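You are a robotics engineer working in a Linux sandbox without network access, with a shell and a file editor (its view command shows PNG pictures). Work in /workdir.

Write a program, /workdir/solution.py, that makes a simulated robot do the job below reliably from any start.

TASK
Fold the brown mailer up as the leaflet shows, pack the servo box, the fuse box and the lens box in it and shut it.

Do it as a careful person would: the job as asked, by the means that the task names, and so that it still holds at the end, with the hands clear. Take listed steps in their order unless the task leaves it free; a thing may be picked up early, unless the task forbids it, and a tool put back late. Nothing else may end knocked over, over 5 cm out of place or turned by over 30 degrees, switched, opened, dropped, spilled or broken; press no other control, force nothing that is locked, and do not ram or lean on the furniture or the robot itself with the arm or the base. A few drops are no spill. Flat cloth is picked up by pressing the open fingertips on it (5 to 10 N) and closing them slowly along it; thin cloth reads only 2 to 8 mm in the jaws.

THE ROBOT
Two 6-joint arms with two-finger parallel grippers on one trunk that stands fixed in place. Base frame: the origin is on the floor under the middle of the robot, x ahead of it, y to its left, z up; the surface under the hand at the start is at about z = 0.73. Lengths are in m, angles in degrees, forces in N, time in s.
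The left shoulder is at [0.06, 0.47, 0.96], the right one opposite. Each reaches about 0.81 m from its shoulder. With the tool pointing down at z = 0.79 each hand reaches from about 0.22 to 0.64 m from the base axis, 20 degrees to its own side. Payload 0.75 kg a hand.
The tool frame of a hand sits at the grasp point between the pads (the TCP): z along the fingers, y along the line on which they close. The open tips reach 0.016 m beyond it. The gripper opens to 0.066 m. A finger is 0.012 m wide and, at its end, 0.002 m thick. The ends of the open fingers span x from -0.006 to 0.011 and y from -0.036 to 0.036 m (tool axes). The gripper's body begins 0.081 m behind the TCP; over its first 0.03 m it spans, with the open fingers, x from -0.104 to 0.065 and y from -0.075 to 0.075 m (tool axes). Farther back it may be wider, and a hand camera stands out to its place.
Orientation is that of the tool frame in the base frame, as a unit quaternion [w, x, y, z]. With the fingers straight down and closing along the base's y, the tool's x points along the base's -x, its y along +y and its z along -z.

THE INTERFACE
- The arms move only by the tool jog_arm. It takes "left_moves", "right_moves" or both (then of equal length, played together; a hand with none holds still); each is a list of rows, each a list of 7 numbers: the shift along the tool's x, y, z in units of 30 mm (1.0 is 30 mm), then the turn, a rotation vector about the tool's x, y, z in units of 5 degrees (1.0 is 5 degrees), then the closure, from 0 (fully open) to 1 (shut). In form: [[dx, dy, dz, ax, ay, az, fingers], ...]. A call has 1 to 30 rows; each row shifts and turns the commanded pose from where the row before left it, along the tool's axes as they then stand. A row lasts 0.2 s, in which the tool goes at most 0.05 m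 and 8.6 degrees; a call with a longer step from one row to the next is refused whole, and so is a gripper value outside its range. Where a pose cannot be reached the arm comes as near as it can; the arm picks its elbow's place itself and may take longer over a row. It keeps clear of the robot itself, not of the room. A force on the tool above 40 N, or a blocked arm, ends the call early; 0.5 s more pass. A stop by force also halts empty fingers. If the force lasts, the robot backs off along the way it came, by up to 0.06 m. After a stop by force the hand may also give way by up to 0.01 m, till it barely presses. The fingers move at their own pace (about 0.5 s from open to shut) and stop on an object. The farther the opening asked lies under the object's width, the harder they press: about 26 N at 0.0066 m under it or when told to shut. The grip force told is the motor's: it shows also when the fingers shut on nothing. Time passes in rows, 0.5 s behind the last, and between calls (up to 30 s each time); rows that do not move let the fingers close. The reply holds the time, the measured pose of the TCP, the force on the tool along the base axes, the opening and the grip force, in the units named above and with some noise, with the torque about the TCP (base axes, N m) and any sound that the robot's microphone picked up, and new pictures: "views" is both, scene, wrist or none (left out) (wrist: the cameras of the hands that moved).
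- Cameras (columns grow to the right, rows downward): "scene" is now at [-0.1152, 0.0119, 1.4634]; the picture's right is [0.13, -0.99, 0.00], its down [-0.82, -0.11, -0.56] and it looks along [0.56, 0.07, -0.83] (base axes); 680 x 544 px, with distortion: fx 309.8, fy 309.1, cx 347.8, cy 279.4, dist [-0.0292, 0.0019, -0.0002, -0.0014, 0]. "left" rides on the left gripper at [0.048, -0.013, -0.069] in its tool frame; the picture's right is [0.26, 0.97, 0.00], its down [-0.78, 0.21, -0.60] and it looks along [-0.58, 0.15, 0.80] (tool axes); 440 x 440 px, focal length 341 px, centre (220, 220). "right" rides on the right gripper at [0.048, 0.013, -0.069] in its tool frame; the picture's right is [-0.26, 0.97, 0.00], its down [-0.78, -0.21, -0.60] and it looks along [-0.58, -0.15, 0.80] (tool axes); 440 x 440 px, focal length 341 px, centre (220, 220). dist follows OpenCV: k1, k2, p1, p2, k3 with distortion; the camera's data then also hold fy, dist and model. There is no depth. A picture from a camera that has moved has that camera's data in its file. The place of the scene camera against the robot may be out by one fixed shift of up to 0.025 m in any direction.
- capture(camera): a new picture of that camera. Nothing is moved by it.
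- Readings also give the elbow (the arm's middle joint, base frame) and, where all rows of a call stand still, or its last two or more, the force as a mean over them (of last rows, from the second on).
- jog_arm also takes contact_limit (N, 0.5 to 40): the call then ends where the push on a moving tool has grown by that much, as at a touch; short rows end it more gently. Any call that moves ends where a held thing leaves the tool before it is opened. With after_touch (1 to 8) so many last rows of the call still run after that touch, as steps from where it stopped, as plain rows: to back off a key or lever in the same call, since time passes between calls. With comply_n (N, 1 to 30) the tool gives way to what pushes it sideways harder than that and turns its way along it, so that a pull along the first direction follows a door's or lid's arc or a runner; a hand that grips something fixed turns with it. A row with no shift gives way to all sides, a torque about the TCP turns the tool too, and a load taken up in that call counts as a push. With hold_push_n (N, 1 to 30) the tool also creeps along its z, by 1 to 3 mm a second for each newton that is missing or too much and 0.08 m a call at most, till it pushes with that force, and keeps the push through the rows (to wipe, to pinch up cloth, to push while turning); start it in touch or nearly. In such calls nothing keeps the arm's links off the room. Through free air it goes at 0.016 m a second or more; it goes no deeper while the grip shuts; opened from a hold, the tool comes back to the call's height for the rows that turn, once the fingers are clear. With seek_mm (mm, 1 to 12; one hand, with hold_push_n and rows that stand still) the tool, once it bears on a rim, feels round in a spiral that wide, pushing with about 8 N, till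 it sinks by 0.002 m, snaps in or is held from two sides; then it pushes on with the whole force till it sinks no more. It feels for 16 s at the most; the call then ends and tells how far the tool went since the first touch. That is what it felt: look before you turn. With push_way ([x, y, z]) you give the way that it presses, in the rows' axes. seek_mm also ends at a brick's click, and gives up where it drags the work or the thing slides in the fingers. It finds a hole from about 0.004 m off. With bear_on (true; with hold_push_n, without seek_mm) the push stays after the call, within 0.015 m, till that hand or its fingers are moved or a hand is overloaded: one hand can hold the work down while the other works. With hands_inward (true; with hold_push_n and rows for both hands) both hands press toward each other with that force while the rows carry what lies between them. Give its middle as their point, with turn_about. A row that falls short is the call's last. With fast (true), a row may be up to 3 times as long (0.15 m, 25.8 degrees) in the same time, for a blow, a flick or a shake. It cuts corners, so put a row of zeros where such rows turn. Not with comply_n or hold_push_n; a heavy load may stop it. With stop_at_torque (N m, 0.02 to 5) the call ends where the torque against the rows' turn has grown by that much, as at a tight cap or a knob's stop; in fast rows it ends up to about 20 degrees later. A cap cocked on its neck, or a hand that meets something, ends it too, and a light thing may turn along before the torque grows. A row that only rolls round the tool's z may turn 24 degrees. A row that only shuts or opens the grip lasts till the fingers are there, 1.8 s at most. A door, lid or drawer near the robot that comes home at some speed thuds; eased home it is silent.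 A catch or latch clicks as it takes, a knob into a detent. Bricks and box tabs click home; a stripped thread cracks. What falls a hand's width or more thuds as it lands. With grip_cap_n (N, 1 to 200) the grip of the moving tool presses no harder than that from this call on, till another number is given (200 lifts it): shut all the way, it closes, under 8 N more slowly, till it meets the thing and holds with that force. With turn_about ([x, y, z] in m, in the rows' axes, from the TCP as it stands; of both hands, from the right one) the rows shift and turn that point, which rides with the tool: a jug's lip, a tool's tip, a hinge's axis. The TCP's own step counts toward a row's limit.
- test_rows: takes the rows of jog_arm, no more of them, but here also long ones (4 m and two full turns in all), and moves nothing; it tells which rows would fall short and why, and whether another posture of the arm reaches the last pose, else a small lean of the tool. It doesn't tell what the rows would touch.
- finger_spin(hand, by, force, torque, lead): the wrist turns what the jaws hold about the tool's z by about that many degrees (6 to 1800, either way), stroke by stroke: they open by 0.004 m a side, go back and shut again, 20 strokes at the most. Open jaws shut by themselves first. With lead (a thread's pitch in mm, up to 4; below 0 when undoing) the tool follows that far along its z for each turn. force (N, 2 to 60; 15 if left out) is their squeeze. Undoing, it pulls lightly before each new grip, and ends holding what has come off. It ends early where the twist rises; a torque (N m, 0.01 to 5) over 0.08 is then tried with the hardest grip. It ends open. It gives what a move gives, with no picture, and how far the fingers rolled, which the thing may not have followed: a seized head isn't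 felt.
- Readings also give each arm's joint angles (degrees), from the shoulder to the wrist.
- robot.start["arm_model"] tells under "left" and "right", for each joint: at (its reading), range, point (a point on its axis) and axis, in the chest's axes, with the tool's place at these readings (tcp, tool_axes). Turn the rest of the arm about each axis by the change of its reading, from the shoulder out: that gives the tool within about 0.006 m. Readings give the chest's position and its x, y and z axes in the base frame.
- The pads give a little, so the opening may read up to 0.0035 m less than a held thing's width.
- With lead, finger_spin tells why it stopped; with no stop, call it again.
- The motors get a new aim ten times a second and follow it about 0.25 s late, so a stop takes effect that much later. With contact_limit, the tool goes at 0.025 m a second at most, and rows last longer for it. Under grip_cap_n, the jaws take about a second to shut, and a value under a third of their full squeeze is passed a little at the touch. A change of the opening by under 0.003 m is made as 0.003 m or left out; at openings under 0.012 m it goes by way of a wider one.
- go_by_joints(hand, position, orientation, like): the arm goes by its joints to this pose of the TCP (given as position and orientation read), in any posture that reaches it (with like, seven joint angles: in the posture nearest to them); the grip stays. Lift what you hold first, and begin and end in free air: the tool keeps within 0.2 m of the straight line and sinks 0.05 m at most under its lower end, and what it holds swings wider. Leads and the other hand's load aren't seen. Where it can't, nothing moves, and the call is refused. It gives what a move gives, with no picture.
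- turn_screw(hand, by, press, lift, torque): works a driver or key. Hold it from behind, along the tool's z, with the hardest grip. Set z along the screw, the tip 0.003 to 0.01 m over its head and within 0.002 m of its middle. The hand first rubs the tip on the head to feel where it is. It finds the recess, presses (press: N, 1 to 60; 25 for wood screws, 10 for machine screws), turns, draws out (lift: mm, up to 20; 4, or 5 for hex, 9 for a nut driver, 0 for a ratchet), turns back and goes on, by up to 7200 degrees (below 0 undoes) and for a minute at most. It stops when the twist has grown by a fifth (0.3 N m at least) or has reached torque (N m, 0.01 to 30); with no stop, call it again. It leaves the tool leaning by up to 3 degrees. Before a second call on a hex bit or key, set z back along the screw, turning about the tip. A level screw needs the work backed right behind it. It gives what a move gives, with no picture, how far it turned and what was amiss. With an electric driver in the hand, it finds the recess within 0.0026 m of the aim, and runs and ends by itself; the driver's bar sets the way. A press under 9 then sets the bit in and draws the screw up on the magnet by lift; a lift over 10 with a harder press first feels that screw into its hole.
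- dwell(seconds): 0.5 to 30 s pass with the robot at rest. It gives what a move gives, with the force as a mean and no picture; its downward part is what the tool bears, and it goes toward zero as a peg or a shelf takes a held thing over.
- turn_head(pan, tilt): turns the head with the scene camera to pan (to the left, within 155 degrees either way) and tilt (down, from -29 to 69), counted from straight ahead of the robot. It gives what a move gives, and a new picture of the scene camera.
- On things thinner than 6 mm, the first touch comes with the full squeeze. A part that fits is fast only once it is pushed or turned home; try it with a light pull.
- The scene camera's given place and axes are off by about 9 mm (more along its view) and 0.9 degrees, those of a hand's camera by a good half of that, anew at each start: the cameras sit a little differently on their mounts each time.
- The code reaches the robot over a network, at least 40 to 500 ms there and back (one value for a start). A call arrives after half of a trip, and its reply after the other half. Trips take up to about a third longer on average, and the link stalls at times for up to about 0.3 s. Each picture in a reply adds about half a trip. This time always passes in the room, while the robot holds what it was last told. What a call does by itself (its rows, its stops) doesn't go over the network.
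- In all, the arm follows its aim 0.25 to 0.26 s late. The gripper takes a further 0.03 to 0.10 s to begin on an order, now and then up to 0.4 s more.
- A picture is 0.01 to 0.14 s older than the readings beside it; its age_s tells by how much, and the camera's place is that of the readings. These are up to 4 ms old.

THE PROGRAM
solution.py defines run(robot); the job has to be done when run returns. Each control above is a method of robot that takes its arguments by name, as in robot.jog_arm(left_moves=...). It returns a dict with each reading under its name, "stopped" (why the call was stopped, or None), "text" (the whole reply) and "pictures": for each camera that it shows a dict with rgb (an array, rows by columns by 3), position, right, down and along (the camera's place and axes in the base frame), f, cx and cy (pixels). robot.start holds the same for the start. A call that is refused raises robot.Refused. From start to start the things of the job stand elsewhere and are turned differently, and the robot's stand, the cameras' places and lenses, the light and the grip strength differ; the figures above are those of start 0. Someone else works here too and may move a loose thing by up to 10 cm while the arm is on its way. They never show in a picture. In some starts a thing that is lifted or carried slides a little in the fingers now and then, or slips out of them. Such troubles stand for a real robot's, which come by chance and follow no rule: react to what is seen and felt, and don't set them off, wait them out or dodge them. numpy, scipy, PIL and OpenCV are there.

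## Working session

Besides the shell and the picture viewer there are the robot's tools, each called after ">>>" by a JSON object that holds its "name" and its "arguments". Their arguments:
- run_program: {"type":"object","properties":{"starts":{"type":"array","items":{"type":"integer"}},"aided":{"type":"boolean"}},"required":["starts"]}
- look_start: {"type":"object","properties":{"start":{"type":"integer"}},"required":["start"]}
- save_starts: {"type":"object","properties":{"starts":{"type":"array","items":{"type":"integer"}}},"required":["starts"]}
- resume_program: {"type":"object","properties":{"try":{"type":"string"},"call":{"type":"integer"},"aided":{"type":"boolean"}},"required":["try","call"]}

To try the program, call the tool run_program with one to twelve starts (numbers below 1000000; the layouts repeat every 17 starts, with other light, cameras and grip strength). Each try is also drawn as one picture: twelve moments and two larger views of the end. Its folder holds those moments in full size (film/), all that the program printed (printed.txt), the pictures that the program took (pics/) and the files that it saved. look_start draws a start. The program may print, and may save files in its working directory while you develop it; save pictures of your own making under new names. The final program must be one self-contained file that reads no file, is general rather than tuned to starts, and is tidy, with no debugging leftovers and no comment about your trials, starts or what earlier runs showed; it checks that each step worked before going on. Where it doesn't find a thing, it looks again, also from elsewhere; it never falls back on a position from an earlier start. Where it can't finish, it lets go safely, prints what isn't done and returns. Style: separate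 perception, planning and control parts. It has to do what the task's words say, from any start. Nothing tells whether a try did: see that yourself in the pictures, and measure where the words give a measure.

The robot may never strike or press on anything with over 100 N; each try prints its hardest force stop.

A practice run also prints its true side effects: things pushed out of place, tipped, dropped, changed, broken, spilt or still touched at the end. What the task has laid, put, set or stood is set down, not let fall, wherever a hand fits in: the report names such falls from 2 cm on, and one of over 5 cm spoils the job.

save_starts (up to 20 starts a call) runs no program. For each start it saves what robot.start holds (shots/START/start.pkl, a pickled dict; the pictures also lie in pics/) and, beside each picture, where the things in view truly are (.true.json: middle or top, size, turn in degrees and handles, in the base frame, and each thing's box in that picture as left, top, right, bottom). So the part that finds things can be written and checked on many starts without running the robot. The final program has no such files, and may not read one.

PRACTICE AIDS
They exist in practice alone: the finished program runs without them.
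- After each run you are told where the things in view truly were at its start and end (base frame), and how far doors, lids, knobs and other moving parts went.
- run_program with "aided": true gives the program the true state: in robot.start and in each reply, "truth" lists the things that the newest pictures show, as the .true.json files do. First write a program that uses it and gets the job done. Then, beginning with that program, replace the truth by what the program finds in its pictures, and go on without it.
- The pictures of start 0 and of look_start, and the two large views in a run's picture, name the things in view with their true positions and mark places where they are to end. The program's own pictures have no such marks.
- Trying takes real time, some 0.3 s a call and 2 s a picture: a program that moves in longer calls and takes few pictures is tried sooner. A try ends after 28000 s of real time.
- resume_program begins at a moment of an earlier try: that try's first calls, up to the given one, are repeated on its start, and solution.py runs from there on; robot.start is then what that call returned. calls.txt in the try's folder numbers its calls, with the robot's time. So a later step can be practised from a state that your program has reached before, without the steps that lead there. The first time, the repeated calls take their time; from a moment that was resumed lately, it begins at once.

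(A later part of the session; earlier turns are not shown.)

>>> {"name": "run_program", "arguments": {"starts": [19,20,21,23,26,29,30,32,35,22,25,27], "aided": true}}

```text
start 19: the program ran to its end; ended at 1988 s after 854 calls; force stops 0; side effects: none; picture: runs/100_start19/film.png
truly, at the start (base frame, m): brown mailer middle [0.318, -0.034, 0.731], turned -114.0 degrees; servo box middle [0.349, -0.276, 0.739], turned 32.0 degrees; brown mailer inside top [0.322, -0.036, 0.733], turned -114.0 degrees; fuse box middle [0.408, 0.239, 0.739], turned 119.0 degrees; lens box middle [0.269, 0.169, 0.739], turned 66.0 degrees; brown mailer right back ear middle [0.349, -0.174, 0.731], turned to 0.0 degrees (shut 90.0, open 0.0); brown mailer back wall middle [0.397, -0.069, 0.731], turned to -0.0 degrees (shut 90.0, open 0.0); brown mailer right outer wall middle [0.269, -0.147, 0.731], turned to -0.0 degrees (shut 90.0, open 0.0); brown mailer right wall top middle [0.255, -0.177, 0.731], turned to 0.0 degrees (shut 90.0, open 0.0); brown mailer right inner wall middle [0.242, -0.206, 0.731], turned to 0.0 degrees (shut 90.0, open 0.0); brown mailer right lid wing middle [0.433, -0.199, 0.731], turned to 0.0 degrees (shut 90.0, open 0.0); brown mailer front wall middle [0.24, 0.0, 0.731], turned to 0.0 degrees (shut 90.0, open 0.0); brown mailer lid middle [0.474, -0.103, 0.731], turned to -0.0 degrees (shut 90.0, open 0.0); brown mailer left front ear middle [0.288, 0.105, 0.731], turned to -0.0 degrees (shut 90.0, open 0.0); brown mailer left wall top middle [0.382, 0.108, 0.731], turned to 0.0 degrees (shut 90.0, open 0.0); brown mailer left inner wall middle [0.395, 0.138, 0.731], turned to 0.0 degrees (shut 90.0, open 0.0)
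truly, at the end (base frame, m): brown mailer middle [0.38, -0.026, 0.732], turned -91.0 degrees; servo box middle [0.385, -0.057, 0.742], turned -179.0 degrees; brown mailer inside top [0.384, -0.026, 0.733], turned -91.0 degrees; fuse box middle [0.406, -0.001, 0.742], turned -91.0 degrees; lens box middle [0.365, -0.002, 0.742], turned 90.0 degrees; measuring glass middle [0.355, 0.38, 0.763], turned -70.0 degrees; hopper cover middle [0.25, 0.445, 0.742], turned -90.0 degrees; clamp knob middle [0.23, 0.565, 0.741], turned -90.0 degrees; swing arm middle [0.309, 0.562, 0.741], turned -96.0 degrees; glass cradle middle [0.46, 0.385, 0.742], turned -90.0 degrees; stand base middle [0.44, 0.555, 0.741], turned -90.0 degrees; brown mailer right wall top middle [0.379, -0.116, 0.791], turned to 82.2 degrees (shut 90.0, open 0.0); brown mailer right outer wall middle [0.379, -0.119, 0.761], turned to 89.6 degrees (shut 90.0, open 0.0); brown mailer right inner wall middle [0.379, -0.112, 0.762], turned to 97.1 degrees (shut 90.0, open 0.0); brown mailer right lid wing middle [0.38, -0.103, 0.767], turned to 102.8 degrees (shut 90.0, open 0.0); brown mailer right back ear middle [0.41, -0.116, 0.759], turned to 89.5 degrees (shut 90.0, open 0.0)
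truly, parts that move: brown mailer right back ear turns from 90 (shut) to 0 (open) degrees: 0 at the start, -1.2 to 156.1 on the way, 89.5 at the end; brown mailer back wall turns from 90 (shut) to 0 (open) degrees: -0 at the start, -0.1 to 137.4 on the way, 90.9 at the end; brown mailer right outer wall turns from 90 (shut) to 0 (open) degrees: -0 at the start, -0.3 to 92.3 on the way, 89.6 at the end; brown mailer right wall top turns from 90 (shut) to 0 (open) degrees: 0 at the start, -0.4 to 98.2 on the way, 82.2 at the end; brown mailer right inner wall turns from 90 (shut) to 0 (open) degrees: 0 at the start, 0 to 110.5 on the way, 97.1 at the end; brown mailer right lid wing turns from 90 (shut) to 0 (open) degrees: 0 at the start, -23.1 to 172 on the way, 102.8 at the end; brown mailer front wall turns from 90 (shut) to 0 (open) degrees: 0 at the start, 0 to 138.4 on the way, 89.4 at the end; brown mailer lid turns from 90 (shut) to 0 (open) degrees: -0 at the start, -2.3 to 91.5 on the way, 91.5 at the end
DONE

start 20: the program ran to its end; ended at 1939 s after 834 calls; force stops 0; side effects: none; picture: runs/100_start20/film.png
truly, at the start (base frame, m): brown mailer middle [0.277, 0.036, 0.731], turned -106.0 degrees; servo box middle [0.373, -0.202, 0.739], turned -158.0 degrees; brown mailer inside top [0.281, 0.035, 0.733], turned -106.0 degrees; fuse box middle [0.292, 0.298, 0.739], turned -170.0 degrees; lens box middle [0.476, 0.291, 0.739], turned 120.0 degrees; measuring glass middle [0.355, 0.43, 0.763], turned -70.0 degrees; brown mailer right outer wall middle [0.243, -0.082, 0.731], turned to -0.0 degrees (shut 90.0, open 0.0); brown mailer right back ear middle [0.327, -0.097, 0.731], turned to 0.0 degrees (shut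 90.0, open 0.0); brown mailer right wall top middle [0.234, -0.113, 0.731], turned to 0.0 degrees (shut 90.0, open 0.0); brown mailer right inner wall middle [0.225, -0.144, 0.731], turned to 0.0 degrees (shut 90.0, open 0.0); brown mailer left inner wall middle [0.328, 0.217, 0.731], turned to 0.0 degrees (shut 90.0, open 0.0); brown mailer back wall middle [0.36, 0.013, 0.731], turned to -0.0 degrees (shut 90.0, open 0.0); brown mailer left wall top middle [0.32, 0.186, 0.731], turned to 0.0 degrees (shut 90.0, open 0.0); brown mailer right lid wing middle [0.413, -0.11, 0.731], turned to 0.0 degrees (shut 90.0, open 0.0); brown mailer front wall middle [0.194, 0.06, 0.731], turned to 0.0 degrees (shut 90.0, open 0.0); glass cradle middle [0.46, 0.435, 0.742], turned -90.0 degrees
truly, at the end (base frame, m): measuring glass middle [0.355, 0.43, 0.763], turned -70.0 degrees; hopper cover middle [0.25, 0.495, 0.742], turned -90.0 degrees; glass cradle middle [0.46, 0.435, 0.742], turned -90.0 degrees; clamp knob middle [0.23, 0.615, 0.741], turned -90.0 degrees; swing arm middle [0.309, 0.612, 0.741], turned -96.0 degrees; stand base middle [0.44, 0.605, 0.741], turned -90.0 degrees; brown mailer left wall top middle [0.383, 0.11, 0.791], turned to 84.4 degrees (shut 90.0, open 0.0); brown mailer left outer wall middle [0.383, 0.113, 0.761], turned to 89.6 degrees (shut 90.0, open 0.0); brown mailer left inner wall middle [0.383, 0.106, 0.762], turned to 94.9 degrees (shut 90.0, open 0.0); brown mailer left lid wing middle [0.383, 0.097, 0.767], turned to 102.7 degrees (shut 90.0, open 0.0); brown mailer left back ear middle [0.414, 0.11, 0.759], turned to 89.5 degrees (shut 90.0, open 0.0); brown mailer right wall top middle [0.384, -0.07, 0.79], turned to 91.5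 degrees (shut 90.0, open 0.0); brown mailer right outer wall middle [0.384, -0.074, 0.761], turned to 89.5 degrees (shut 90.0, open 0.0); brown mailer right inner wall middle [0.384, -0.067, 0.761], turned to 87.8 degrees (shut 90.0, open 0.0); stopper rod middle [0.358, 0.79, 0.806], turned -90.0 degrees; brown mailer lid middle [0.384, 0.02, 0.788], turned to 91.3 degrees (shut 90.0, open 0.0)
truly, parts that move: brown mailer right outer wall turns from 90 (shut) to 0 (open) degrees: -0 at the start, -4.4 to 90.7 on the way, 89.5 at the end; brown mailer right back ear turns from 90 (shut) to 0 (open) degrees: 0 at the start, -4.4 to 152.3 on the way, 90 at the end; brown mailer right wall top turns from 90 (shut) to 0 (open) degrees: 0 at the start, -0.8 to 98.5 on the way, 91.5 at the end; brown mailer right inner wall turns from 90 (shut) to 0 (open) degrees: 0 at the start, 0 to 107.2 on the way, 87.8 at the end; brown mailer left inner wall turns from 90 (shut) to 0 (open) degrees: 0 at the start, 0 to 107.9 on the way, 94.9 at the end; brown mailer back wall turns from 90 (shut) to 0 (open) degrees: -0 at the start, -0.1 to 137.7 on the way, 91 at the end; brown mailer left wall top turns from 90 (shut) to 0 (open) degrees: 0 at the start, -1 to 98.7 on the way, 84.4 at the end; brown mailer right lid wing turns from 90 (shut) to 0 (open) degrees: 0 at the start, 0 to 172 on the way, 102.8 at the end
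DONE

start 21: the program ran to its end; ended at 1794 s after 702 calls; force stops 0; side effects: none; picture: runs/100_start21/film.png
truly, at the start (base frame, m): brown mailer middle [0.306, 0.06, 0.731], turned -89.0 degrees; servo box middle [0.438, -0.231, 0.739], turned -18.0 degrees; brown mailer inside top [0.31, 0.06, 0.733], turned -89.0 degrees; fuse box middle [0.296, 0.345, 0.739], turned -11.0 degrees; lens box middle [0.403, 0.298, 0.739], turned 87.0 degrees; measuring glass middle [0.405, 0.43, 0.763], turned -70.0 degrees; brown mailer right outer wall middle [0.307, -0.063, 0.731], turned to -0.0 degrees (shut 90.0, open 0.0); brown mailer right wall top middle [0.307, -0.096, 0.731], turned to 0.0 degrees (shut 90.0, open 0.0); brown mailer right back ear middle [0.392, -0.054, 0.731], turned to 0.0 degrees (shut 90.0, open 0.0); brown mailer right inner wall middle [0.308, -0.128, 0.731], turned to 0.0 degrees (shut 90.0, open 0.0); glass cradle middle [0.51, 0.435, 0.742], turned -90.0 degrees; brown mailer right front ear middle [0.222, -0.056, 0.731], turned to -0.0 degrees (shut 90.0, open 0.0); brown mailer right lid wing middle [0.478, -0.042, 0.731], turned to 0.0 degrees (shut 90.0, open 0.0); brown mailer back wall middle [0.392, 0.061, 0.731], turned to -0.0 degrees (shut 90.0, open 0.0); brown mailer front wall middle [0.22, 0.059, 0.731], turned to 0.0 degrees (shut 90.0, open 0.0); brown mailer lid middle [0.476, 0.061, 0.731], turned to -0.0 degrees (shut 90.0, open 0.0)
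truly, at the end (base frame, m): brown mailer middle [0.4, -0.044, 0.731], turned -94.0 degrees; servo box middle [0.472, -0.233, 0.739], turned -90.0 degrees; brown mailer inside top [0.403, -0.045, 0.733], turned -94.0 degrees; fuse box middle [0.238, 0.399, 0.739], turned -8.0 degrees; lens box middle [0.41, 0.313, 0.739], turned 0.0 degrees; hopper cover middle [0.3, 0.495, 0.742], turned -90.0 degrees; measuring glass middle [0.405, 0.43, 0.763], turned -70.0 degrees; brown mailer right inner wall middle [0.388, -0.231, 0.74], turned to 15.4 degrees (shut 90.0, open 0.0); clamp knob middle [0.28, 0.615, 0.741], turned -90.0 degrees; brown mailer right wall top middle [0.39, -0.2, 0.732], turned to -0.4 degrees (shut 90.0, open 0.0); swing arm middle [0.359, 0.612, 0.741], turned -96.0 degrees; glass cradle middle [0.51, 0.435, 0.742], turned -90.0 degrees; brown mailer right lid wing middle [0.468, -0.153, 0.845], turned to 1.3 degrees (shut 90.0, open 0.0); brown mailer right front ear middle [0.358, -0.13, 0.763], turned to 95.2 degrees (shut 90.0, open 0.0); brown mailer right outer wall middle [0.392, -0.167, 0.732], turned to 0.9 degrees (shut 90.0, open 0.0); brown mailer right back ear middle [0.431, -0.136, 0.764], turned to 91.2 degrees (shut 90.0, open 0.0)
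truly, parts that move: brown mailer right outer wall turns from 90 (shut) to 0 (open) degrees: -0 at the start, -4.1 to 2.4 on the way, 0.9 at the end; brown mailer right wall top turns from 90 (shut) to 0 (open) degrees: 0 at the start, -0.8 to 2.5 on the way, -0.4 at the end; brown mailer right back ear turns from 90 (shut) to 0 (open) degrees: 0 at the start, -4.2 to 152.9 on the way, 91.2 at the end; brown mailer right inner wall turns from 90 (shut) to 0 (open) degrees: 0 at the start, 0 to 43.9 on the way, 15.4 at the end; brown mailer right front ear turns from 90 (shut) to 0 (open) degrees: -0 at the start, -4.6 to 159.4 on the way, 95.2 at the end; brown mailer right lid wing turns from 90 (shut) to 0 (open) degrees: 0 at the start, 0 to 1.5 on the way, 1.3 at the end; brown mailer back wall turns from 90 (shut) to 0 (open) degrees: -0 at the start, -0.1 to 137.5 on the way, 80.2 at the end; brown mailer front wall turns from 90 (shut) to 0 (open) degrees: 0 at the start, 0 to 138.1 on the way, 82 at the end
STOPPED in fold and lock one side wall: could not lock the left wall

start 23: the program ran to its end; ended at 2004 s after 667 calls; force stops 0; side effects: none; picture: runs/100_start23/film.png
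truly, at the start (base frame, m): brown mailer middle [0.344, 0.062, 0.731], turned -100.0 degrees; servo box middle [0.464, -0.163, 0.739], turned 73.0 degrees; brown mailer inside top [0.348, 0.061, 0.733], turned -100.0 degrees; fuse box middle [0.299, 0.354, 0.739], turned -173.0 degrees; lens box middle [0.423, 0.326, 0.739], turned 26.0 degrees; measuring glass middle [0.405, 0.43, 0.763], turned -70.0 degrees; brown mailer right front ear middle [0.241, -0.037, 0.731], turned to -0.0 degrees (shut 90.0, open 0.0); brown mailer right outer wall middle [0.322, -0.06, 0.731], turned to -0.0 degrees (shut 90.0, open 0.0); glass cradle middle [0.51, 0.435, 0.742], turned -90.0 degrees; brown mailer right wall top middle [0.317, -0.092, 0.731], turned to 0.0 degrees (shut 90.0, open 0.0); brown mailer right inner wall middle [0.311, -0.124, 0.731], turned to 0.0 degrees (shut 90.0, open 0.0); brown mailer front wall middle [0.26, 0.077, 0.731], turned to 0.0 degrees (shut 90.0, open 0.0); brown mailer right back ear middle [0.407, -0.066, 0.731], turned to 0.0 degrees (shut 90.0, open 0.0); hopper cover middle [0.3, 0.495, 0.742], turned -90.0 degrees; brown mailer back wall middle [0.429, 0.046, 0.731], turned to -0.0 degrees (shut 90.0, open 0.0); brown mailer left inner wall middle [0.377, 0.247, 0.731], turned to 0.0 degrees (shut 90.0, open 0.0)
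truly, at the end (base frame, m): brown mailer middle [0.395, -0.026, 0.731], turned -102.0 degrees; servo box middle [0.486, -0.182, 0.739], turned 1.0 degrees; brown mailer inside top [0.399, -0.026, 0.733], turned -102.0 degrees; fuse box middle [0.299, 0.354, 0.739], turned -173.0 degrees; lens box middle [0.423, 0.326, 0.739], turned 26.0 degrees; measuring glass middle [0.405, 0.43, 0.763], turned -70.0 degrees; hopper cover middle [0.3, 0.495, 0.742], turned -90.0 degrees; brown mailer right inner wall middle [0.357, -0.208, 0.742], turned to 18.3 degrees (shut 90.0, open 0.0); clamp knob middle [0.28, 0.615, 0.741], turned -90.0 degrees; swing arm middle [0.359, 0.612, 0.741], turned -96.0 degrees; brown mailer right wall top middle [0.363, -0.178, 0.732], turned to 0.5 degrees (shut 90.0, open 0.0); glass cradle middle [0.51, 0.435, 0.742], turned -90.0 degrees; brown mailer right lid wing middle [0.447, -0.142, 0.845], turned to 1.4 degrees (shut 90.0, open 0.0); brown mailer right outer wall middle [0.37, -0.146, 0.732], turned to 0.8 degrees (shut 90.0, open 0.0); brown mailer left inner wall middle [0.424, 0.115, 0.81], turned to 19.9 degrees (shut 90.0, open 0.0); brown mailer right front ear middle [0.342, -0.104, 0.763], turned to 96.2 degrees (shut 90.0, open 0.0)
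truly, parts that move: brown mailer right front ear turns from 90 (shut) to 0 (open) degrees: -0 at the start, -4.5 to 161 on the way, 96.2 at the end; brown mailer right outer wall turns from 90 (shut) to 0 (open) degrees: -0 at the start, -3 to 2.5 on the way, 0.8 at the end; brown mailer right wall top turns from 90 (shut) to 0 (open) degrees: 0 at the start, -0.6 to 2.3 on the way, 0.5 at the end; brown mailer right inner wall turns from 90 (shut) to 0 (open) degrees: 0 at the start, 0 to 44.3 on the way, 18.3 at the end; brown mailer front wall turns from 90 (shut) to 0 (open) degrees: 0 at the start, 0 to 138 on the way, 82 at the end; brown mailer right back ear turns from 90 (shut) to 0 (open) degrees: 0 at the start, -4.4 to 153.2 on the way, 91.3 at the end; brown mailer back wall turns from 90 (shut) to 0 (open) degrees: -0 at the start, -0.1 to 137.6 on the way, 80.2 at the end; brown mailer left inner wall turns from 90 (shut) to 0 (open) degrees: 0 at the start, 0 to 44.6 on the way, 19.9 at the end
STOPPED in fold and lock one side wall: could not lock the left wall

start 26: the program ran to its end; ended at 2038 s after 858 calls; force stops 0; side effects: none; picture: runs/100_start26/film.png
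truly, at the start (base frame, m): brown mailer middle [0.279, 0.081, 0.731], turned -121.0 degrees; servo box middle [0.36, -0.196, 0.739], turned -162.0 degrees; brown mailer inside top [0.283, 0.078, 0.733], turned -121.0 degrees; fuse box middle [0.517, 0.248, 0.739], turned -29.0 degrees; lens box middle [0.258, 0.316, 0.739], turned -136.0 degrees; measuring glass middle [0.355, 0.43, 0.763], turned -70.0 degrees; brown mailer left inner wall middle [0.378, 0.241, 0.731], turned to 0.0 degrees (shut 90.0, open 0.0); brown mailer left wall top middle [0.361, 0.213, 0.731], turned to 0.0 degrees (shut 90.0, open 0.0); brown mailer right lid wing middle [0.371, -0.097, 0.731], turned to 0.0 degrees (shut 90.0, open 0.0); brown mailer left outer wall middle [0.344, 0.185, 0.731], turned to -0.0 degrees (shut 90.0, open 0.0); brown mailer left front ear middle [0.267, 0.223, 0.731], turned to -0.0 degrees (shut 90.0, open 0.0); brown mailer right back ear middle [0.291, -0.062, 0.731], turned to 0.0 degrees (shut 90.0, open 0.0); glass cradle middle [0.46, 0.435, 0.742], turned -90.0 degrees; brown mailer lid middle [0.425, -0.008, 0.731], turned to -0.0 degrees (shut 90.0, open 0.0); brown mailer back wall middle [0.353, 0.036, 0.731], turned to -0.0 degrees (shut 90.0, open 0.0); brown mailer right outer wall middle [0.215, -0.024, 0.731], turned to -0.0 degrees (shut 90.0, open 0.0)
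truly, at the end (base frame, m): measuring glass middle [0.355, 0.43, 0.763], turned -70.0 degrees; hopper cover middle [0.25, 0.495, 0.742], turned -90.0 degrees; glass cradle middle [0.46, 0.435, 0.742], turned -90.0 degrees; clamp knob middle [0.23, 0.615, 0.741], turned -90.0 degrees; swing arm middle [0.309, 0.612, 0.741], turned -96.0 degrees; stand base middle [0.44, 0.605, 0.741], turned -90.0 degrees; brown mailer left wall top middle [0.376, 0.106, 0.791], turned to 86.3 degrees (shut 90.0, open 0.0); brown mailer left outer wall middle [0.376, 0.109, 0.761], turned to 89.5 degrees (shut 90.0, open 0.0); brown mailer left inner wall middle [0.376, 0.102, 0.762], turned to 92.9 degrees (shut 90.0, open 0.0); brown mailer left lid wing middle [0.377, 0.093, 0.767], turned to 102.7 degrees (shut 90.0, open 0.0); brown mailer left back ear middle [0.407, 0.106, 0.759], turned to 89.5 degrees (shut 90.0, open 0.0); brown mailer right wall top middle [0.374, -0.074, 0.79], turned to 93.7 degrees (shut 90.0, open 0.0); brown mailer right outer wall middle [0.374, -0.078, 0.761], turned to 89.5 degrees (shut 90.0, open 0.0); brown mailer right inner wall middle [0.374, -0.071, 0.761], turned to 85.6 degrees (shut 90.0, open 0.0); brown mailer lid middle [0.376, 0.016, 0.788], turned to 91.4 degrees (shut 90.0, open 0.0); brown mailer front wall middle [0.319, 0.017, 0.761], turned to 89.4 degrees (shut 90.0, open 0.0)
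truly, parts that move: brown mailer left inner wall turns from 90 (shut) to 0 (open) degrees: 0 at the start, 0 to 110.6 on the way, 92.9 at the end; brown mailer left wall top turns from 90 (shut) to 0 (open) degrees: 0 at the start, -0.4 to 98.1 on the way, 86.3 at the end; brown mailer right lid wing turns from 90 (shut) to 0 (open) degrees: 0 at the start, 0 to 172 on the way, 102.8 at the end; brown mailer left outer wall turns from 90 (shut) to 0 (open) degrees: -0 at the start, -0.2 to 92 on the way, 89.5 at the end; brown mailer left front ear turns from 90 (shut) to 0 (open) degrees: -0 at the start, -5.7 to 167.5 on the way, 89.5 at the end; brown mailer right back ear turns from 90 (shut) to 0 (open) degrees: 0 at the start, -4.1 to 154.8 on the way, 89.5 at the end; brown mailer lid turns from 90 (shut) to 0 (open) degrees: -0 at the start, -1.4 to 91.4 on the way, 91.4 at the end; brown mailer back wall turns from 90 (shut) to 0 (open) degrees: -0 at the start, -0.1 to 137.4 on the way, 91 at the end
DONE

start 29: the program ran to its end; ended at 780 s after 380 calls; force stops 0; side effects: mailer left roll is still touched; picture: runs/100_start29/film.png
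truly, at the start (base frame, m): brown mailer middle [0.286, -0.045, 0.731], turned -78.0 degrees; servo box middle [0.477, -0.236, 0.739], turned 81.0 degrees; brown mailer inside top [0.29, -0.045, 0.733], turned -78.0 degrees; fuse box middle [0.238, 0.276, 0.739], turned 42.0 degrees; lens box middle [0.391, 0.171, 0.739], turned -156.0 degrees; brown mailer right outer wall middle [0.311, -0.166, 0.731], turned to -0.0 degrees (shut 90.0, open 0.0); brown mailer right wall top middle [0.317, -0.198, 0.731], turned to 0.0 degrees (shut 90.0, open 0.0); brown mailer right back ear middle [0.392, -0.141, 0.731], turned to 0.0 degrees (shut 90.0, open 0.0); brown mailer right inner wall middle [0.324, -0.23, 0.731], turned to 0.0 degrees (shut 90.0, open 0.0); brown mailer right front ear middle [0.226, -0.175, 0.731], turned to -0.0 degrees (shut 90.0, open 0.0); brown mailer back wall middle [0.37, -0.028, 0.731], turned to -0.0 degrees (shut 90.0, open 0.0); brown mailer left inner wall middle [0.248, 0.139, 0.731], turned to 0.0 degrees (shut 90.0, open 0.0); brown mailer left wall top middle [0.255, 0.107, 0.731], turned to 0.0 degrees (shut 90.0, open 0.0); brown mailer left back ear middle [0.346, 0.084, 0.731], turned to 0.0 degrees (shut 90.0, open 0.0); brown mailer front wall middle [0.202, -0.063, 0.731], turned to 0.0 degrees (shut 90.0, open 0.0); brown mailer right lid wing middle [0.475, -0.113, 0.731], turned to 0.0 degrees (shut 90.0, open 0.0)
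truly, at the end (base frame, m): brown mailer middle [0.375, -0.033, 0.732], turned -90.0 degrees; brown mailer inside top [0.379, -0.033, 0.733], turned -90.0 degrees; fuse box middle [0.238, 0.276, 0.739], turned 42.0 degrees; lens box middle [0.473, 0.175, 0.739], turned -180.0 degrees; brown mailer left wall top middle [0.375, 0.123, 0.731], turned to -0.0 degrees (shut 90.0, open 0.0); brown mailer left inner wall middle [0.375, 0.153, 0.742], turned to 21.3 degrees (shut 90.0, open 0.0); brown mailer left outer wall middle [0.375, 0.09, 0.731], turned to -0.1 degrees (shut 90.0, open 0.0); brown mailer left back ear middle [0.439, 0.082, 0.758], turned to -1.0 degrees (shut 90.0, open 0.0); brown mailer left front ear middle [0.29, 0.082, 0.732], turned to 0.9 degrees (shut 90.0, open 0.0); brown mailer left lid wing middle [0.462, 0.071, 0.842], turned to 0.7 degrees (shut 90.0, open 0.0); brown mailer right front ear middle [0.29, -0.148, 0.732], turned to 0.4 degrees (shut 90.0, open 0.0); brown mailer back wall middle [0.439, -0.033, 0.76], turned to 74.2 degrees (shut 90.0, open 0.0); brown mailer front wall middle [0.289, -0.033, 0.732], turned to 0.0 degrees (shut 90.0, open 0.0); brown mailer right outer wall middle [0.375, -0.156, 0.732], turned to 0.5 degrees (shut 90.0, open 0.0); brown mailer right wall top middle [0.375, -0.189, 0.732], turned to 0.5 degrees (shut 90.0, open 0.0); brown mailer right inner wall middle [0.375, -0.218, 0.745], turned to 25.0 degrees (shut 90.0, open 0.0)
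truly, parts that move: brown mailer right outer wall turns from 90 (shut) to 0 (open) degrees: -0 at the start, -0.2 to 0.5 on the way, 0.5 at the end; brown mailer right wall top turns from 90 (shut) to 0 (open) degrees: 0 at the start, -1.4 to 0.9 on the way, 0.5 at the end; brown mailer right back ear turns from 90 (shut) to 0 (open) degrees: 0 at the start, -1.2 to 0.2 on the way, -1 at the end; brown mailer right inner wall turns from 90 (shut) to 0 (open) degrees: 0 at the start, 0 to 57.2 on the way, 25 at the end; brown mailer right front ear turns from 90 (shut) to 0 (open) degrees: -0 at the start, -0 to 0.4 on the way, 0.4 at the end; brown mailer back wall turns from 90 (shut) to 0 (open) degrees: -0 at the start, -0.1 to 136.9 on the way, 74.2 at the end; brown mailer left inner wall turns from 90 (shut) to 0 (open) degrees: 0 at the start, 0 to 57.6 on the way, 21.3 at the end; brown mailer left wall top turns from 90 (shut) to 0 (open) degrees: 0 at the start, -1.5 to 1.3 on the way, -0 at the end
STOPPED in raise the front wall: could not fold the front part

start 30: the program ran to its end; ended at 1911 s after 818 calls; force stops 0; side effects: none; picture: runs/100_start30/film.png
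truly, at the start (base frame, m): brown mailer middle [0.256, 0.061, 0.731], turned -86.0 degrees; servo box middle [0.302, -0.264, 0.739], turned -111.0 degrees; brown mailer inside top [0.26, 0.061, 0.733], turned -86.0 degrees; fuse box middle [0.251, 0.341, 0.739], turned 63.0 degrees; lens box middle [0.48, 0.257, 0.739], turned -28.0 degrees; measuring glass middle [0.355, 0.38, 0.763], turned -70.0 degrees; brown mailer right outer wall middle [0.264, -0.062, 0.731], turned to -0.0 degrees (shut 90.0, open 0.0); brown mailer right back ear middle [0.348, -0.049, 0.731], turned to 0.0 degrees (shut 90.0, open 0.0); brown mailer right wall top middle [0.266, -0.095, 0.731], turned to 0.0 degrees (shut 90.0, open 0.0); brown mailer back wall middle [0.342, 0.066, 0.731], turned to -0.0 degrees (shut 90.0, open 0.0); brown mailer right inner wall middle [0.268, -0.127, 0.731], turned to 0.0 degrees (shut 90.0, open 0.0); glass cradle middle [0.46, 0.385, 0.742], turned -90.0 degrees; brown mailer left lid wing middle [0.421, 0.175, 0.731], turned to 0.0 degrees (shut 90.0, open 0.0); brown mailer left back ear middle [0.334, 0.181, 0.731], turned to 0.0 degrees (shut 90.0, open 0.0); brown mailer right lid wing middle [0.434, -0.032, 0.731], turned to 0.0 degrees (shut 90.0, open 0.0); brown mailer lid middle [0.426, 0.071, 0.731], turned to -0.0 degrees (shut 90.0, open 0.0)
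truly, at the end (base frame, m): brown mailer middle [0.378, -0.03, 0.732], turned -88.0 degrees; servo box middle [0.388, -0.061, 0.742], turned -178.0 degrees; brown mailer inside top [0.382, -0.03, 0.733], turned -88.0 degrees; fuse box middle [0.406, -0.003, 0.742], turned -90.0 degrees; lens box middle [0.363, -0.006, 0.742], turned 91.0 degrees; measuring glass middle [0.355, 0.38, 0.763], turned -70.0 degrees; hopper cover middle [0.25, 0.445, 0.742], turned -90.0 degrees; clamp knob middle [0.23, 0.565, 0.741], turned -90.0 degrees; swing arm middle [0.309, 0.562, 0.741], turned -96.0 degrees; glass cradle middle [0.46, 0.385, 0.742], turned -90.0 degrees; stand base middle [0.44, 0.555, 0.741], turned -90.0 degrees; brown mailer right wall top middle [0.381, -0.12, 0.791], turned to 82.9 degrees (shut 90.0, open 0.0); brown mailer right outer wall middle [0.381, -0.124, 0.761], turned to 89.6 degrees (shut 90.0, open 0.0); brown mailer right inner wall middle [0.381, -0.117, 0.762], turned to 96.4 degrees (shut 90.0, open 0.0); brown mailer right lid wing middle [0.381, -0.107, 0.767], turned to 102.7 degrees (shut 90.0, open 0.0); brown mailer right back ear middle [0.412, -0.119, 0.759], turned to 89.5 degrees (shut 90.0, open 0.0)
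truly, parts that move: brown mailer right outer wall turns from 90 (shut) to 0 (open) degrees: -0 at the start, -0.4 to 91.7 on the way, 89.6 at the end; brown mailer right back ear turns from 90 (shut) to 0 (open) degrees: 0 at the start, -1.2 to 155.7 on the way, 89.5 at the end; brown mailer right wall top turns from 90 (shut) to 0 (open) degrees: 0 at the start, -0.7 to 96.6 on the way, 82.9 at the end; brown mailer back wall turns from 90 (shut) to 0 (open) degrees: -0 at the start, -0.1 to 137.6 on the way, 90.9 at the end; brown mailer right inner wall turns from 90 (shut) to 0 (open) degrees: 0 at the start, 0 to 110.5 on the way, 96.4 at the end; brown mailer left lid wing turns from 90 (shut) to 0 (open) degrees: 0 at the start, 0 to 172 on the way, 102.7 at the end; brown mailer left back ear turns from 90 (shut) to 0 (open) degrees: 0 at the start, -4.3 to 153.2 on the way, 89.5 at the end; brown mailer right lid wing turns from 90 (shut) to 0 (open) degrees: 0 at the start, -23.2 to 172 on the way, 102.7 at the end
DONE

start 32: the program ran to its end; ended at 2086 s after 815 calls; force stops 0; side effects: none; picture: runs/100_start32/film.png
truly, at the start (base frame, m): brown mailer middle [0.23, 0.191, 0.731], turned -107.0 degrees; servo box middle [0.45, -0.067, 0.739], turned -84.0 degrees; brown mailer inside top [0.234, 0.19, 0.733], turned -107.0 degrees; fuse box middle [0.394, 0.412, 0.739], turned 25.0 degrees; lens box middle [0.439, 0.321, 0.739], turned -70.0 degrees; brown mailer right back ear middle [0.278, 0.057, 0.731], turned to 0.0 degrees (shut 90.0, open 0.0); brown mailer right outer wall middle [0.195, 0.073, 0.731], turned to -0.0 degrees (shut 90.0, open 0.0); brown mailer right wall top middle [0.185, 0.042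, 0.731], turned to 0.0 degrees (shut 90.0, open 0.0); brown mailer right lid wing middle [0.364, 0.042, 0.731], turned to 0.0 degrees (shut 90.0, open 0.0); brown mailer right inner wall middle [0.176, 0.011, 0.731], turned to 0.0 degrees (shut 90.0, open 0.0); brown mailer back wall middle [0.313, 0.166, 0.731], turned to -0.0 degrees (shut 90.0, open 0.0); brown mailer lid middle [0.393, 0.142, 0.731], turned to -0.0 degrees (shut 90.0, open 0.0); measuring glass middle [0.305, 0.48, 0.763], turned -70.0 degrees; brown mailer tuck flap middle [0.471, 0.118, 0.731], turned to -0.0 degrees (shut 90.0, open 0.0); glass cradle middle [0.41, 0.485, 0.742], turned -90.0 degrees; brown mailer left back ear middle [0.344, 0.277, 0.731], turned to 0.0 degrees (shut 90.0, open 0.0)
truly, at the end (base frame, m): measuring glass middle [0.305, 0.48, 0.763], turned -70.0 degrees; glass cradle middle [0.41, 0.485, 0.742], turned -90.0 degrees; swing arm middle [0.259, 0.662, 0.741], turned -96.0 degrees; stand base middle [0.39, 0.655, 0.741], turned -90.0 degrees; brown mailer left wall top middle [0.354, 0.099, 0.791], turned to 87.8 degrees (shut 90.0, open 0.0); brown mailer left outer wall middle [0.354, 0.103, 0.761], turned to 89.5 degrees (shut 90.0, open 0.0); brown mailer right wall top middle [0.368, -0.08, 0.79], turned to 95.0 degrees (shut 90.0, open 0.0); brown mailer left inner wall middle [0.355, 0.096, 0.762], turned to 91.5 degrees (shut 90.0, open 0.0); brown mailer left lid wing middle [0.356, 0.087, 0.767], turned to 102.8 degrees (shut 90.0, open 0.0); brown mailer right outer wall middle [0.369, -0.084, 0.761], turned to 89.6 degrees (shut 90.0, open 0.0); brown mailer right inner wall middle [0.368, -0.077, 0.761], turned to 85.2 degrees (shut 90.0, open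 0.0); parcel tape roll middle [0.63, 0.34, 0.754], turned 90.0 degrees; chalk box middle [0.57, -0.182, 0.742], turned -86.0 degrees; bean stand leaflet middle [0.599, 0.655, 0.863], turned -90.0 degrees; brown mailer lid middle [0.362, 0.01, 0.788], turned to 91.5 degrees (shut 90.0, open 0.0); brown mailer front wall middle [0.305, 0.005, 0.761], turned to 89.4 degrees (shut 90.0, open 0.0)
truly, parts that move: brown mailer right back ear turns from 90 (shut) to 0 (open) degrees: 0 at the start, -0.8 to 153.8 on the way, 89.5 at the end; brown mailer right outer wall turns from 90 (shut) to 0 (open) degrees: -0 at the start, -1.9 to 90.6 on the way, 89.6 at the end; brown mailer right wall top turns from 90 (shut) to 0 (open) degrees: 0 at the start, -1.5 to 98.1 on the way, 95 at the end; brown mailer right lid wing turns from 90 (shut) to 0 (open) degrees: 0 at the start, 0 to 172 on the way, 102.5 at the end; brown mailer right inner wall turns from 90 (shut) to 0 (open) degrees: 0 at the start, 0 to 107.8 on the way, 85.2 at the end; brown mailer back wall turns from 90 (shut) to 0 (open) degrees: -0 at the start, -0.1 to 134.8 on the way, 90.9 at the end; brown mailer lid turns from 90 (shut) to 0 (open) degrees: -0 at the start, -1.4 to 91.5 on the way, 91.5 at the end; brown mailer tuck flap turns from 90 (shut) to 0 (open) degrees: -0 at the start, -0 to 102.7 on the way, 88.1 at the end
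DONE

start 35: the program ran to its end; ended at 1807 s after 674 calls; force stops 0; side effects: none; picture: runs/100_start35/film.png
truly, at the start (base frame, m): brown mailer middle [0.271, 0.008, 0.731], turned -80.0 degrees; servo box middle [0.427, -0.268, 0.739], turned 32.0 degrees; brown mailer inside top [0.275, 0.009, 0.733], turned -80.0 degrees; fuse box middle [0.395, 0.26, 0.739], turned 176.0 degrees; lens box middle [0.242, 0.288, 0.739], turned 130.0 degrees; brown mailer right back ear middle [0.373, -0.091, 0.731], turned to 0.0 degrees (shut 90.0, open 0.0); brown mailer right lid wing middle [0.457, -0.066, 0.731], turned to 0.0 degrees (shut 90.0, open 0.0); brown mailer right wall top middle [0.297, -0.146, 0.731], turned to 0.0 degrees (shut 90.0, open 0.0); brown mailer right outer wall middle [0.291, -0.113, 0.731], turned to -0.0 degrees (shut 90.0, open 0.0); brown mailer right inner wall middle [0.302, -0.178, 0.731], turned to 0.0 degrees (shut 90.0, open 0.0); brown mailer back wall middle [0.356, 0.022, 0.731], turned to -0.0 degrees (shut 90.0, open 0.0); brown mailer lid middle [0.439, 0.036, 0.731], turned to -0.0 degrees (shut 90.0, open 0.0); measuring glass middle [0.355, 0.38, 0.763], turned -70.0 degrees; brown mailer tuck flap middle [0.519, 0.05, 0.731], turned to -0.0 degrees (shut 90.0, open 0.0); mailer leaflet middle [0.674, -0.025, 0.875], turned -90.0 degrees; glass cradle middle [0.46, 0.385, 0.742], turned -90.0 degrees
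truly, at the end (base frame, m): brown mailer middle [0.397, 0.016, 0.731], turned -87.0 degrees; servo box middle [0.471, -0.297, 0.739], turned 0.0 degrees; brown mailer inside top [0.401, 0.017, 0.733], turned -87.0 degrees; fuse box middle [0.395, 0.26, 0.739], turned 176.0 degrees; lens box middle [0.242, 0.288, 0.739], turned 130.0 degrees; measuring glass middle [0.355, 0.38, 0.763], turned -70.0 degrees; hopper cover middle [0.25, 0.445, 0.742], turned -90.0 degrees; clamp knob middle [0.23, 0.565, 0.741], turned -90.0 degrees; swing arm middle [0.309, 0.562, 0.741], turned -96.0 degrees; glass cradle middle [0.46, 0.385, 0.742], turned -90.0 degrees; stand base middle [0.44, 0.555, 0.741], turned -90.0 degrees; brown mailer left inner wall middle [0.386, 0.202, 0.742], turned to 19.6 degrees (shut 90.0, open 0.0); brown mailer left wall top middle [0.388, 0.172, 0.732], turned to -0.6 degrees (shut 90.0, open 0.0); brown mailer right inner wall middle [0.405, -0.125, 0.811], turned to 20.3 degrees (shut 90.0, open 0.0); brown mailer left lid wing middle [0.466, 0.124, 0.845], turned to 1.1 degrees (shut 90.0, open 0.0); brown mailer left outer wall middle [0.39, 0.139, 0.732], turned to 0.5 degrees (shut 90.0, open 0.0)
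truly, parts that move: brown mailer right back ear turns from 90 (shut) to 0 (open) degrees: 0 at the start, -1.2 to 156.6 on the way, 93.4 at the end; brown mailer right lid wing turns from 90 (shut) to 0 (open) degrees: 0 at the start, -23.6 to 40 on the way, -2.3 at the end; brown mailer right wall top turns from 90 (shut) to 0 (open) degrees: 0 at the start, -0.5 to 17.2 on the way, 5.1 at the end; brown mailer right outer wall turns from 90 (shut) to 0 (open) degrees: -0 at the start, -0.2 to 91 on the way, 50.7 at the end; brown mailer right inner wall turns from 90 (shut) to 0 (open) degrees: 0 at the start, 0 to 45.1 on the way, 20.3 at the end; brown mailer back wall turns from 90 (shut) to 0 (open) degrees: -0 at the start, -0.2 to 136.9 on the way, 79.9 at the end; brown mailer lid turns from 90 (shut) to 0 (open) degrees: -0 at the start, -0.6 to 13.6 on the way, 1.4 at the end; brown mailer tuck flap turns from 90 (shut) to 0 (open) degrees: -0 at the start, -0 to 4.5 on the way, 0.7 at the end
STOPPED in fold and lock one side wall: could not lock the right wall

start 22: the program ran to its end; ended at 1796 s after 774 calls; force stops 0; side effects: none; picture: runs/100_start22/film.png
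truly, at the start (base frame, m): brown mailer middle [0.323, 0.058, 0.731], turned -111.0 degrees; servo box middle [0.375, -0.202, 0.739], turned 12.0 degrees; brown mailer inside top [0.326, 0.056, 0.733], turned -111.0 degrees; fuse box middle [0.525, 0.35, 0.739], turned 27.0 degrees; lens box middle [0.577, 0.161, 0.739], turned -147.0 degrees; brown mailer right back ear middle [0.36, -0.08, 0.731], turned to 0.0 degrees (shut 90.0, open 0.0); brown mailer right outer wall middle [0.279, -0.057, 0.731], turned to -0.0 degrees (shut 90.0, open 0.0); brown mailer right wall top middle [0.267, -0.088, 0.731], turned to 0.0 degrees (shut 90.0, open 0.0); brown mailer back wall middle [0.403, 0.027, 0.731], turned to -0.0 degrees (shut 90.0, open 0.0); brown mailer right inner wall middle [0.255, -0.118, 0.731], turned to 0.0 degrees (shut 90.0, open 0.0); brown mailer right lid wing middle [0.445, -0.101, 0.731], turned to 0.0 degrees (shut 90.0, open 0.0); brown mailer lid middle [0.482, -0.003, 0.731], turned to -0.0 degrees (shut 90.0, open 0.0); brown mailer front wall middle [0.243, 0.088, 0.731], turned to 0.0 degrees (shut 90.0, open 0.0); brown mailer left front ear middle [0.285, 0.195, 0.731], turned to -0.0 degrees (shut 90.0, open 0.0); brown mailer left outer wall middle [0.367, 0.172, 0.731], turned to -0.0 degrees (shut 90.0, open 0.0); brown mailer left wall top middle [0.378, 0.203, 0.731], turned to 0.0 degrees (shut 90.0, open 0.0)
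truly, at the end (base frame, m): hopper cover middle [0.3, 0.495, 0.742], turned -90.0 degrees; measuring glass middle [0.405, 0.43, 0.763], turned -70.0 degrees; clamp knob middle [0.28, 0.615, 0.741], turned -90.0 degrees; swing arm middle [0.359, 0.612, 0.741], turned -96.0 degrees; glass cradle middle [0.51, 0.435, 0.742], turned -90.0 degrees; brown mailer left wall top middle [0.378, 0.1, 0.791], turned to 86.7 degrees (shut 90.0, open 0.0); brown mailer left outer wall middle [0.378, 0.103, 0.761], turned to 89.5 degrees (shut 90.0, open 0.0); stand base middle [0.49, 0.605, 0.741], turned -90.0 degrees; brown mailer right wall top middle [0.373, -0.08, 0.79], turned to 95.0 degrees (shut 90.0, open 0.0); brown mailer left inner wall middle [0.377, 0.096, 0.762], turned to 92.6 degrees (shut 90.0, open 0.0); brown mailer left lid wing middle [0.378, 0.087, 0.767], turned to 102.7 degrees (shut 90.0, open 0.0); brown mailer right outer wall middle [0.373, -0.084, 0.761], turned to 89.6 degrees (shut 90.0, open 0.0); brown mailer right inner wall middle [0.374, -0.077, 0.761], turned to 84.9 degrees (shut 90.0, open 0.0); brown mailer front wall middle [0.319, 0.011, 0.761], turned to 89.4 degrees (shut 90.0, open 0.0); brown mailer lid middle [0.376, 0.01, 0.788], turned to 91.4 degrees (shut 90.0, open 0.0); brown mailer tuck flap middle [0.322, 0.011, 0.76], turned to 88.1 degrees (shut 90.0, open 0.0)
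truly, parts that move: brown mailer right back ear turns from 90 (shut) to 0 (open) degrees: 0 at the start, -3.2 to 152.8 on the way, 89.5 at the end; brown mailer right outer wall turns from 90 (shut) to 0 (open) degrees: -0 at the start, -1.8 to 90.7 on the way, 89.6 at the end; brown mailer right wall top turns from 90 (shut) to 0 (open) degrees: 0 at the start, -1.4 to 98 on the way, 95 at the end; brown mailer back wall turns from 90 (shut) to 0 (open) degrees: -0 at the start, -0.1 to 136.8 on the way, 91 at the end; brown mailer right inner wall turns from 90 (shut) to 0 (open) degrees: 0 at the start, 0 to 107.7 on the way, 84.9 at the end; brown mailer right lid wing turns from 90 (shut) to 0 (open) degrees: 0 at the start, 0 to 172 on the way, 102.8 at the end; brown mailer lid turns from 90 (shut) to 0 (open) degrees: -0 at the start, -1.7 to 91.5 on the way, 91.4 at the end; brown mailer front wall turns from 90 (shut) to 0 (open) degrees: 0 at the start, 0 to 139.3 on the way, 89.4 at the end
DONE

start 25: the program ran to its end; ended at 2294 s after 869 calls; force stops 0; side effects: none; picture: runs/100_start25/film.png
truly, at the start (base frame, m): brown mailer middle [0.274, 0.084, 0.731], turned -102.0 degrees; servo box middle [0.353, -0.118, 0.739], turned 12.0 degrees; brown mailer inside top [0.278, 0.083, 0.733], turned -102.0 degrees; fuse box middle [0.417, 0.324, 0.739], turned -114.0 degrees; lens box middle [0.312, 0.39, 0.739], turned 62.0 degrees; measuring glass middle [0.305, 0.48, 0.763], turned -70.0 degrees; brown mailer right outer wall middle [0.25, -0.037, 0.731], turned to -0.0 degrees (shut 90.0, open 0.0); brown mailer right back ear middle [0.334, -0.046, 0.731], turned to 0.0 degrees (shut 90.0, open 0.0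); brown mailer right wall top middle [0.243, -0.069, 0.731], turned to 0.0 degrees (shut 90.0, open 0.0); brown mailer back wall middle [0.359, 0.066, 0.731], turned to -0.0 degrees (shut 90.0, open 0.0); brown mailer right inner wall middle [0.236, -0.101, 0.731], turned to 0.0 degrees (shut 90.0, open 0.0); glass cradle middle [0.41, 0.485, 0.742], turned -90.0 degrees; brown mailer right lid wing middle [0.421, -0.053, 0.731], turned to 0.0 degrees (shut 90.0, open 0.0); brown mailer lid middle [0.441, 0.049, 0.731], turned to -0.0 degrees (shut 90.0, open 0.0); brown mailer left inner wall middle [0.313, 0.268, 0.731], turned to 0.0 degrees (shut 90.0, open 0.0); brown mailer left back ear middle [0.381, 0.179, 0.731], turned to 0.0 degrees (shut 90.0, open 0.0)
truly, at the end (base frame, m): brown mailer middle [0.371, 0.022, 0.731], turned -85.0 degrees; measuring glass middle [0.305, 0.48, 0.763], turned -70.0 degrees; glass cradle middle [0.41, 0.485, 0.742], turned -90.0 degrees; swing arm middle [0.259, 0.662, 0.741], turned -96.0 degrees; brown mailer left wall top middle [0.364, 0.112, 0.791], turned to 84.1 degrees (shut 90.0, open 0.0); stand base middle [0.39, 0.655, 0.741], turned -90.0 degrees; brown mailer left outer wall middle [0.364, 0.115, 0.761], turned to 89.6 degrees (shut 90.0, open 0.0); brown mailer left inner wall middle [0.364, 0.108, 0.762], turned to 95.2 degrees (shut 90.0, open 0.0); brown mailer left lid wing middle [0.366, 0.099, 0.767], turned to 102.8 degrees (shut 90.0, open 0.0); brown mailer right wall top middle [0.378, -0.068, 0.79], turned to 91.1 degrees (shut 90.0, open 0.0); brown mailer right outer wall middle [0.378, -0.071, 0.761], turned to 89.5 degrees (shut 90.0, open 0.0); brown mailer right inner wall middle [0.378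, -0.064, 0.761], turned to 88.2 degrees (shut 90.0, open 0.0); parcel tape roll middle [0.63, 0.34, 0.754], turned 90.0 degrees; brown mailer lid middle [0.372, 0.022, 0.788], turned to 91.5 degrees (shut 90.0, open 0.0); chalk box middle [0.57, -0.182, 0.742], turned -86.0 degrees; brown mailer front wall middle [0.315, 0.017, 0.761], turned to 89.5 degrees (shut 90.0, open 0.0)
truly, parts that move: brown mailer right outer wall turns from 90 (shut) to 0 (open) degrees: -0 at the start, -7.9 to 90.6 on the way, 89.5 at the end; brown mailer right back ear turns from 90 (shut) to 0 (open) degrees: 0 at the start, -1.4 to 150.5 on the way, 89.5 at the end; brown mailer right wall top turns from 90 (shut) to 0 (open) degrees: 0 at the start, -1.5 to 97.9 on the way, 91.1 at the end; brown mailer back wall turns from 90 (shut) to 0 (open) degrees: -0 at the start, -0.1 to 135.4 on the way, 90.9 at the end; brown mailer right inner wall turns from 90 (shut) to 0 (open) degrees: 0 at the start, 0 to 108.7 on the way, 88.2 at the end; brown mailer right lid wing turns from 90 (shut) to 0 (open) degrees: 0 at the start, 0 to 172 on the way, 102.5 at the end; brown mailer lid turns from 90 (shut) to 0 (open) degrees: -0 at the start, -1.3 to 91.5 on the way, 91.5 at the end; brown mailer left inner wall turns from 90 (shut) to 0 (open) degrees: 0 at the start, 0 to 109.7 on the way, 95.2 at the end
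DONE

start 27: the program ran to its end; ended at 968 s after 465 calls; force stops 0; side effects: mailer left side is still touched; mailer left inner is still touched; picture: runs/100_start27/film.png
truly, at the start (base frame, m): brown mailer middle [0.318, 0.015, 0.731], turned -116.0 degrees; servo box middle [0.341, -0.228, 0.739], turned 113.0 degrees; brown mailer inside top [0.321, 0.014, 0.733], turned -116.0 degrees; fuse box middle [0.52, 0.158, 0.739], turned 13.0 degrees; lens box middle [0.235, 0.292, 0.739], turned -89.0 degrees; brown mailer right back ear middle [0.344, -0.125, 0.731], turned to 0.0 degrees (shut 90.0, open 0.0); measuring glass middle [0.355, 0.38, 0.763], turned -70.0 degrees; brown mailer left inner wall middle [0.399, 0.185, 0.731], turned to 0.0 degrees (shut 90.0, open 0.0); brown mailer right outer wall middle [0.264, -0.095, 0.731], turned to -0.0 degrees (shut 90.0, open 0.0); brown mailer back wall middle [0.395, -0.022, 0.731], turned to -0.0 degrees (shut 90.0, open 0.0); brown mailer right lid wing middle [0.427, -0.152, 0.731], turned to 0.0 degrees (shut 90.0, open 0.0); brown mailer right wall top middle [0.25, -0.125, 0.731], turned to 0.0 degrees (shut 90.0, open 0.0); brown mailer left wall top middle [0.385, 0.156, 0.731], turned to 0.0 degrees (shut 90.0, open 0.0); glass cradle middle [0.46, 0.385, 0.742], turned -90.0 degrees; brown mailer right inner wall middle [0.236, -0.154, 0.731], turned to 0.0 degrees (shut 90.0, open 0.0); brown mailer lid middle [0.471, -0.059, 0.731], turned to -0.0 degrees (shut 90.0, open 0.0)
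truly, at the end (base frame, m): brown mailer middle [0.423, -0.023, 0.732], turned -80.0 degrees; servo box middle [0.536, -0.215, 0.739], turned 90.0 degrees; brown mailer inside top [0.427, -0.022, 0.733], turned -80.0 degrees; fuse box middle [0.52, 0.158, 0.739], turned 13.0 degrees; lens box middle [0.235, 0.292, 0.739], turned -89.0 degrees; brown mailer left wall top middle [0.396, 0.131, 0.731], turned to -0.9 degrees (shut 90.0, open 0.0); brown mailer left inner wall middle [0.39, 0.162, 0.735], turned to 8.6 degrees (shut 90.0, open 0.0); brown mailer left outer wall middle [0.401, 0.098, 0.732], turned to -0.9 degrees (shut 90.0, open 0.0); brown mailer left back ear middle [0.466, 0.102, 0.759], turned to -0.9 degrees (shut 90.0, open 0.0); brown mailer left front ear middle [0.33, 0.077, 0.754], turned to 0.9 degrees (shut 90.0, open 0.0); brown mailer left lid wing middle [0.49, 0.094, 0.843], turned to 0.8 degrees (shut 90.0, open 0.0); brown mailer back wall middle [0.486, -0.012, 0.76], turned to 74.6 degrees (shut 90.0, open 0.0); brown mailer front wall middle [0.349, -0.036, 0.754], turned to 50.0 degrees (shut 90.0, open 0.0); brown mailer right front ear middle [0.369, -0.149, 0.753], turned to 0.1 degrees (shut 90.0, open 0.0); brown mailer lid middle [0.508, -0.008, 0.842], turned to 0.4 degrees (shut 90.0, open 0.0); brown mailer tuck flap middle [0.528, -0.005, 0.92], turned to 1.0 degrees (shut 90.0, open 0.0)
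truly, parts that move: brown mailer right back ear turns from 90 (shut) to 0 (open) degrees: 0 at the start, -1.3 to 0.2 on the way, -0.9 at the end; brown mailer left inner wall turns from 90 (shut) to 0 (open) degrees: 0 at the start, 0 to 44.6 on the way, 8.6 at the end; brown mailer right outer wall turns from 90 (shut) to 0 (open) degrees: -0 at the start, -0.2 to 0.4 on the way, 0.2 at the end; brown mailer back wall turns from 90 (shut) to 0 (open) degrees: -0 at the start, -0.1 to 137.8 on the way, 74.6 at the end; brown mailer right lid wing turns from 90 (shut) to 0 (open) degrees: 0 at the start, -23.5 to 38.6 on the way, 1.8 at the end; brown mailer right wall top turns from 90 (shut) to 0 (open) degrees: 0 at the start, -0.4 to 0.9 on the way, 0.6 at the end; brown mailer left wall top turns from 90 (shut) to 0 (open) degrees: 0 at the start, -1.7 to 8.3 on the way, -0.9 at the end; brown mailer right inner wall turns from 90 (shut) to 0 (open) degrees: 0 at the start, 0 to 44.5 on the way, 18.2 at the end
STOPPED in raise the front wall: could not fold the front part
```

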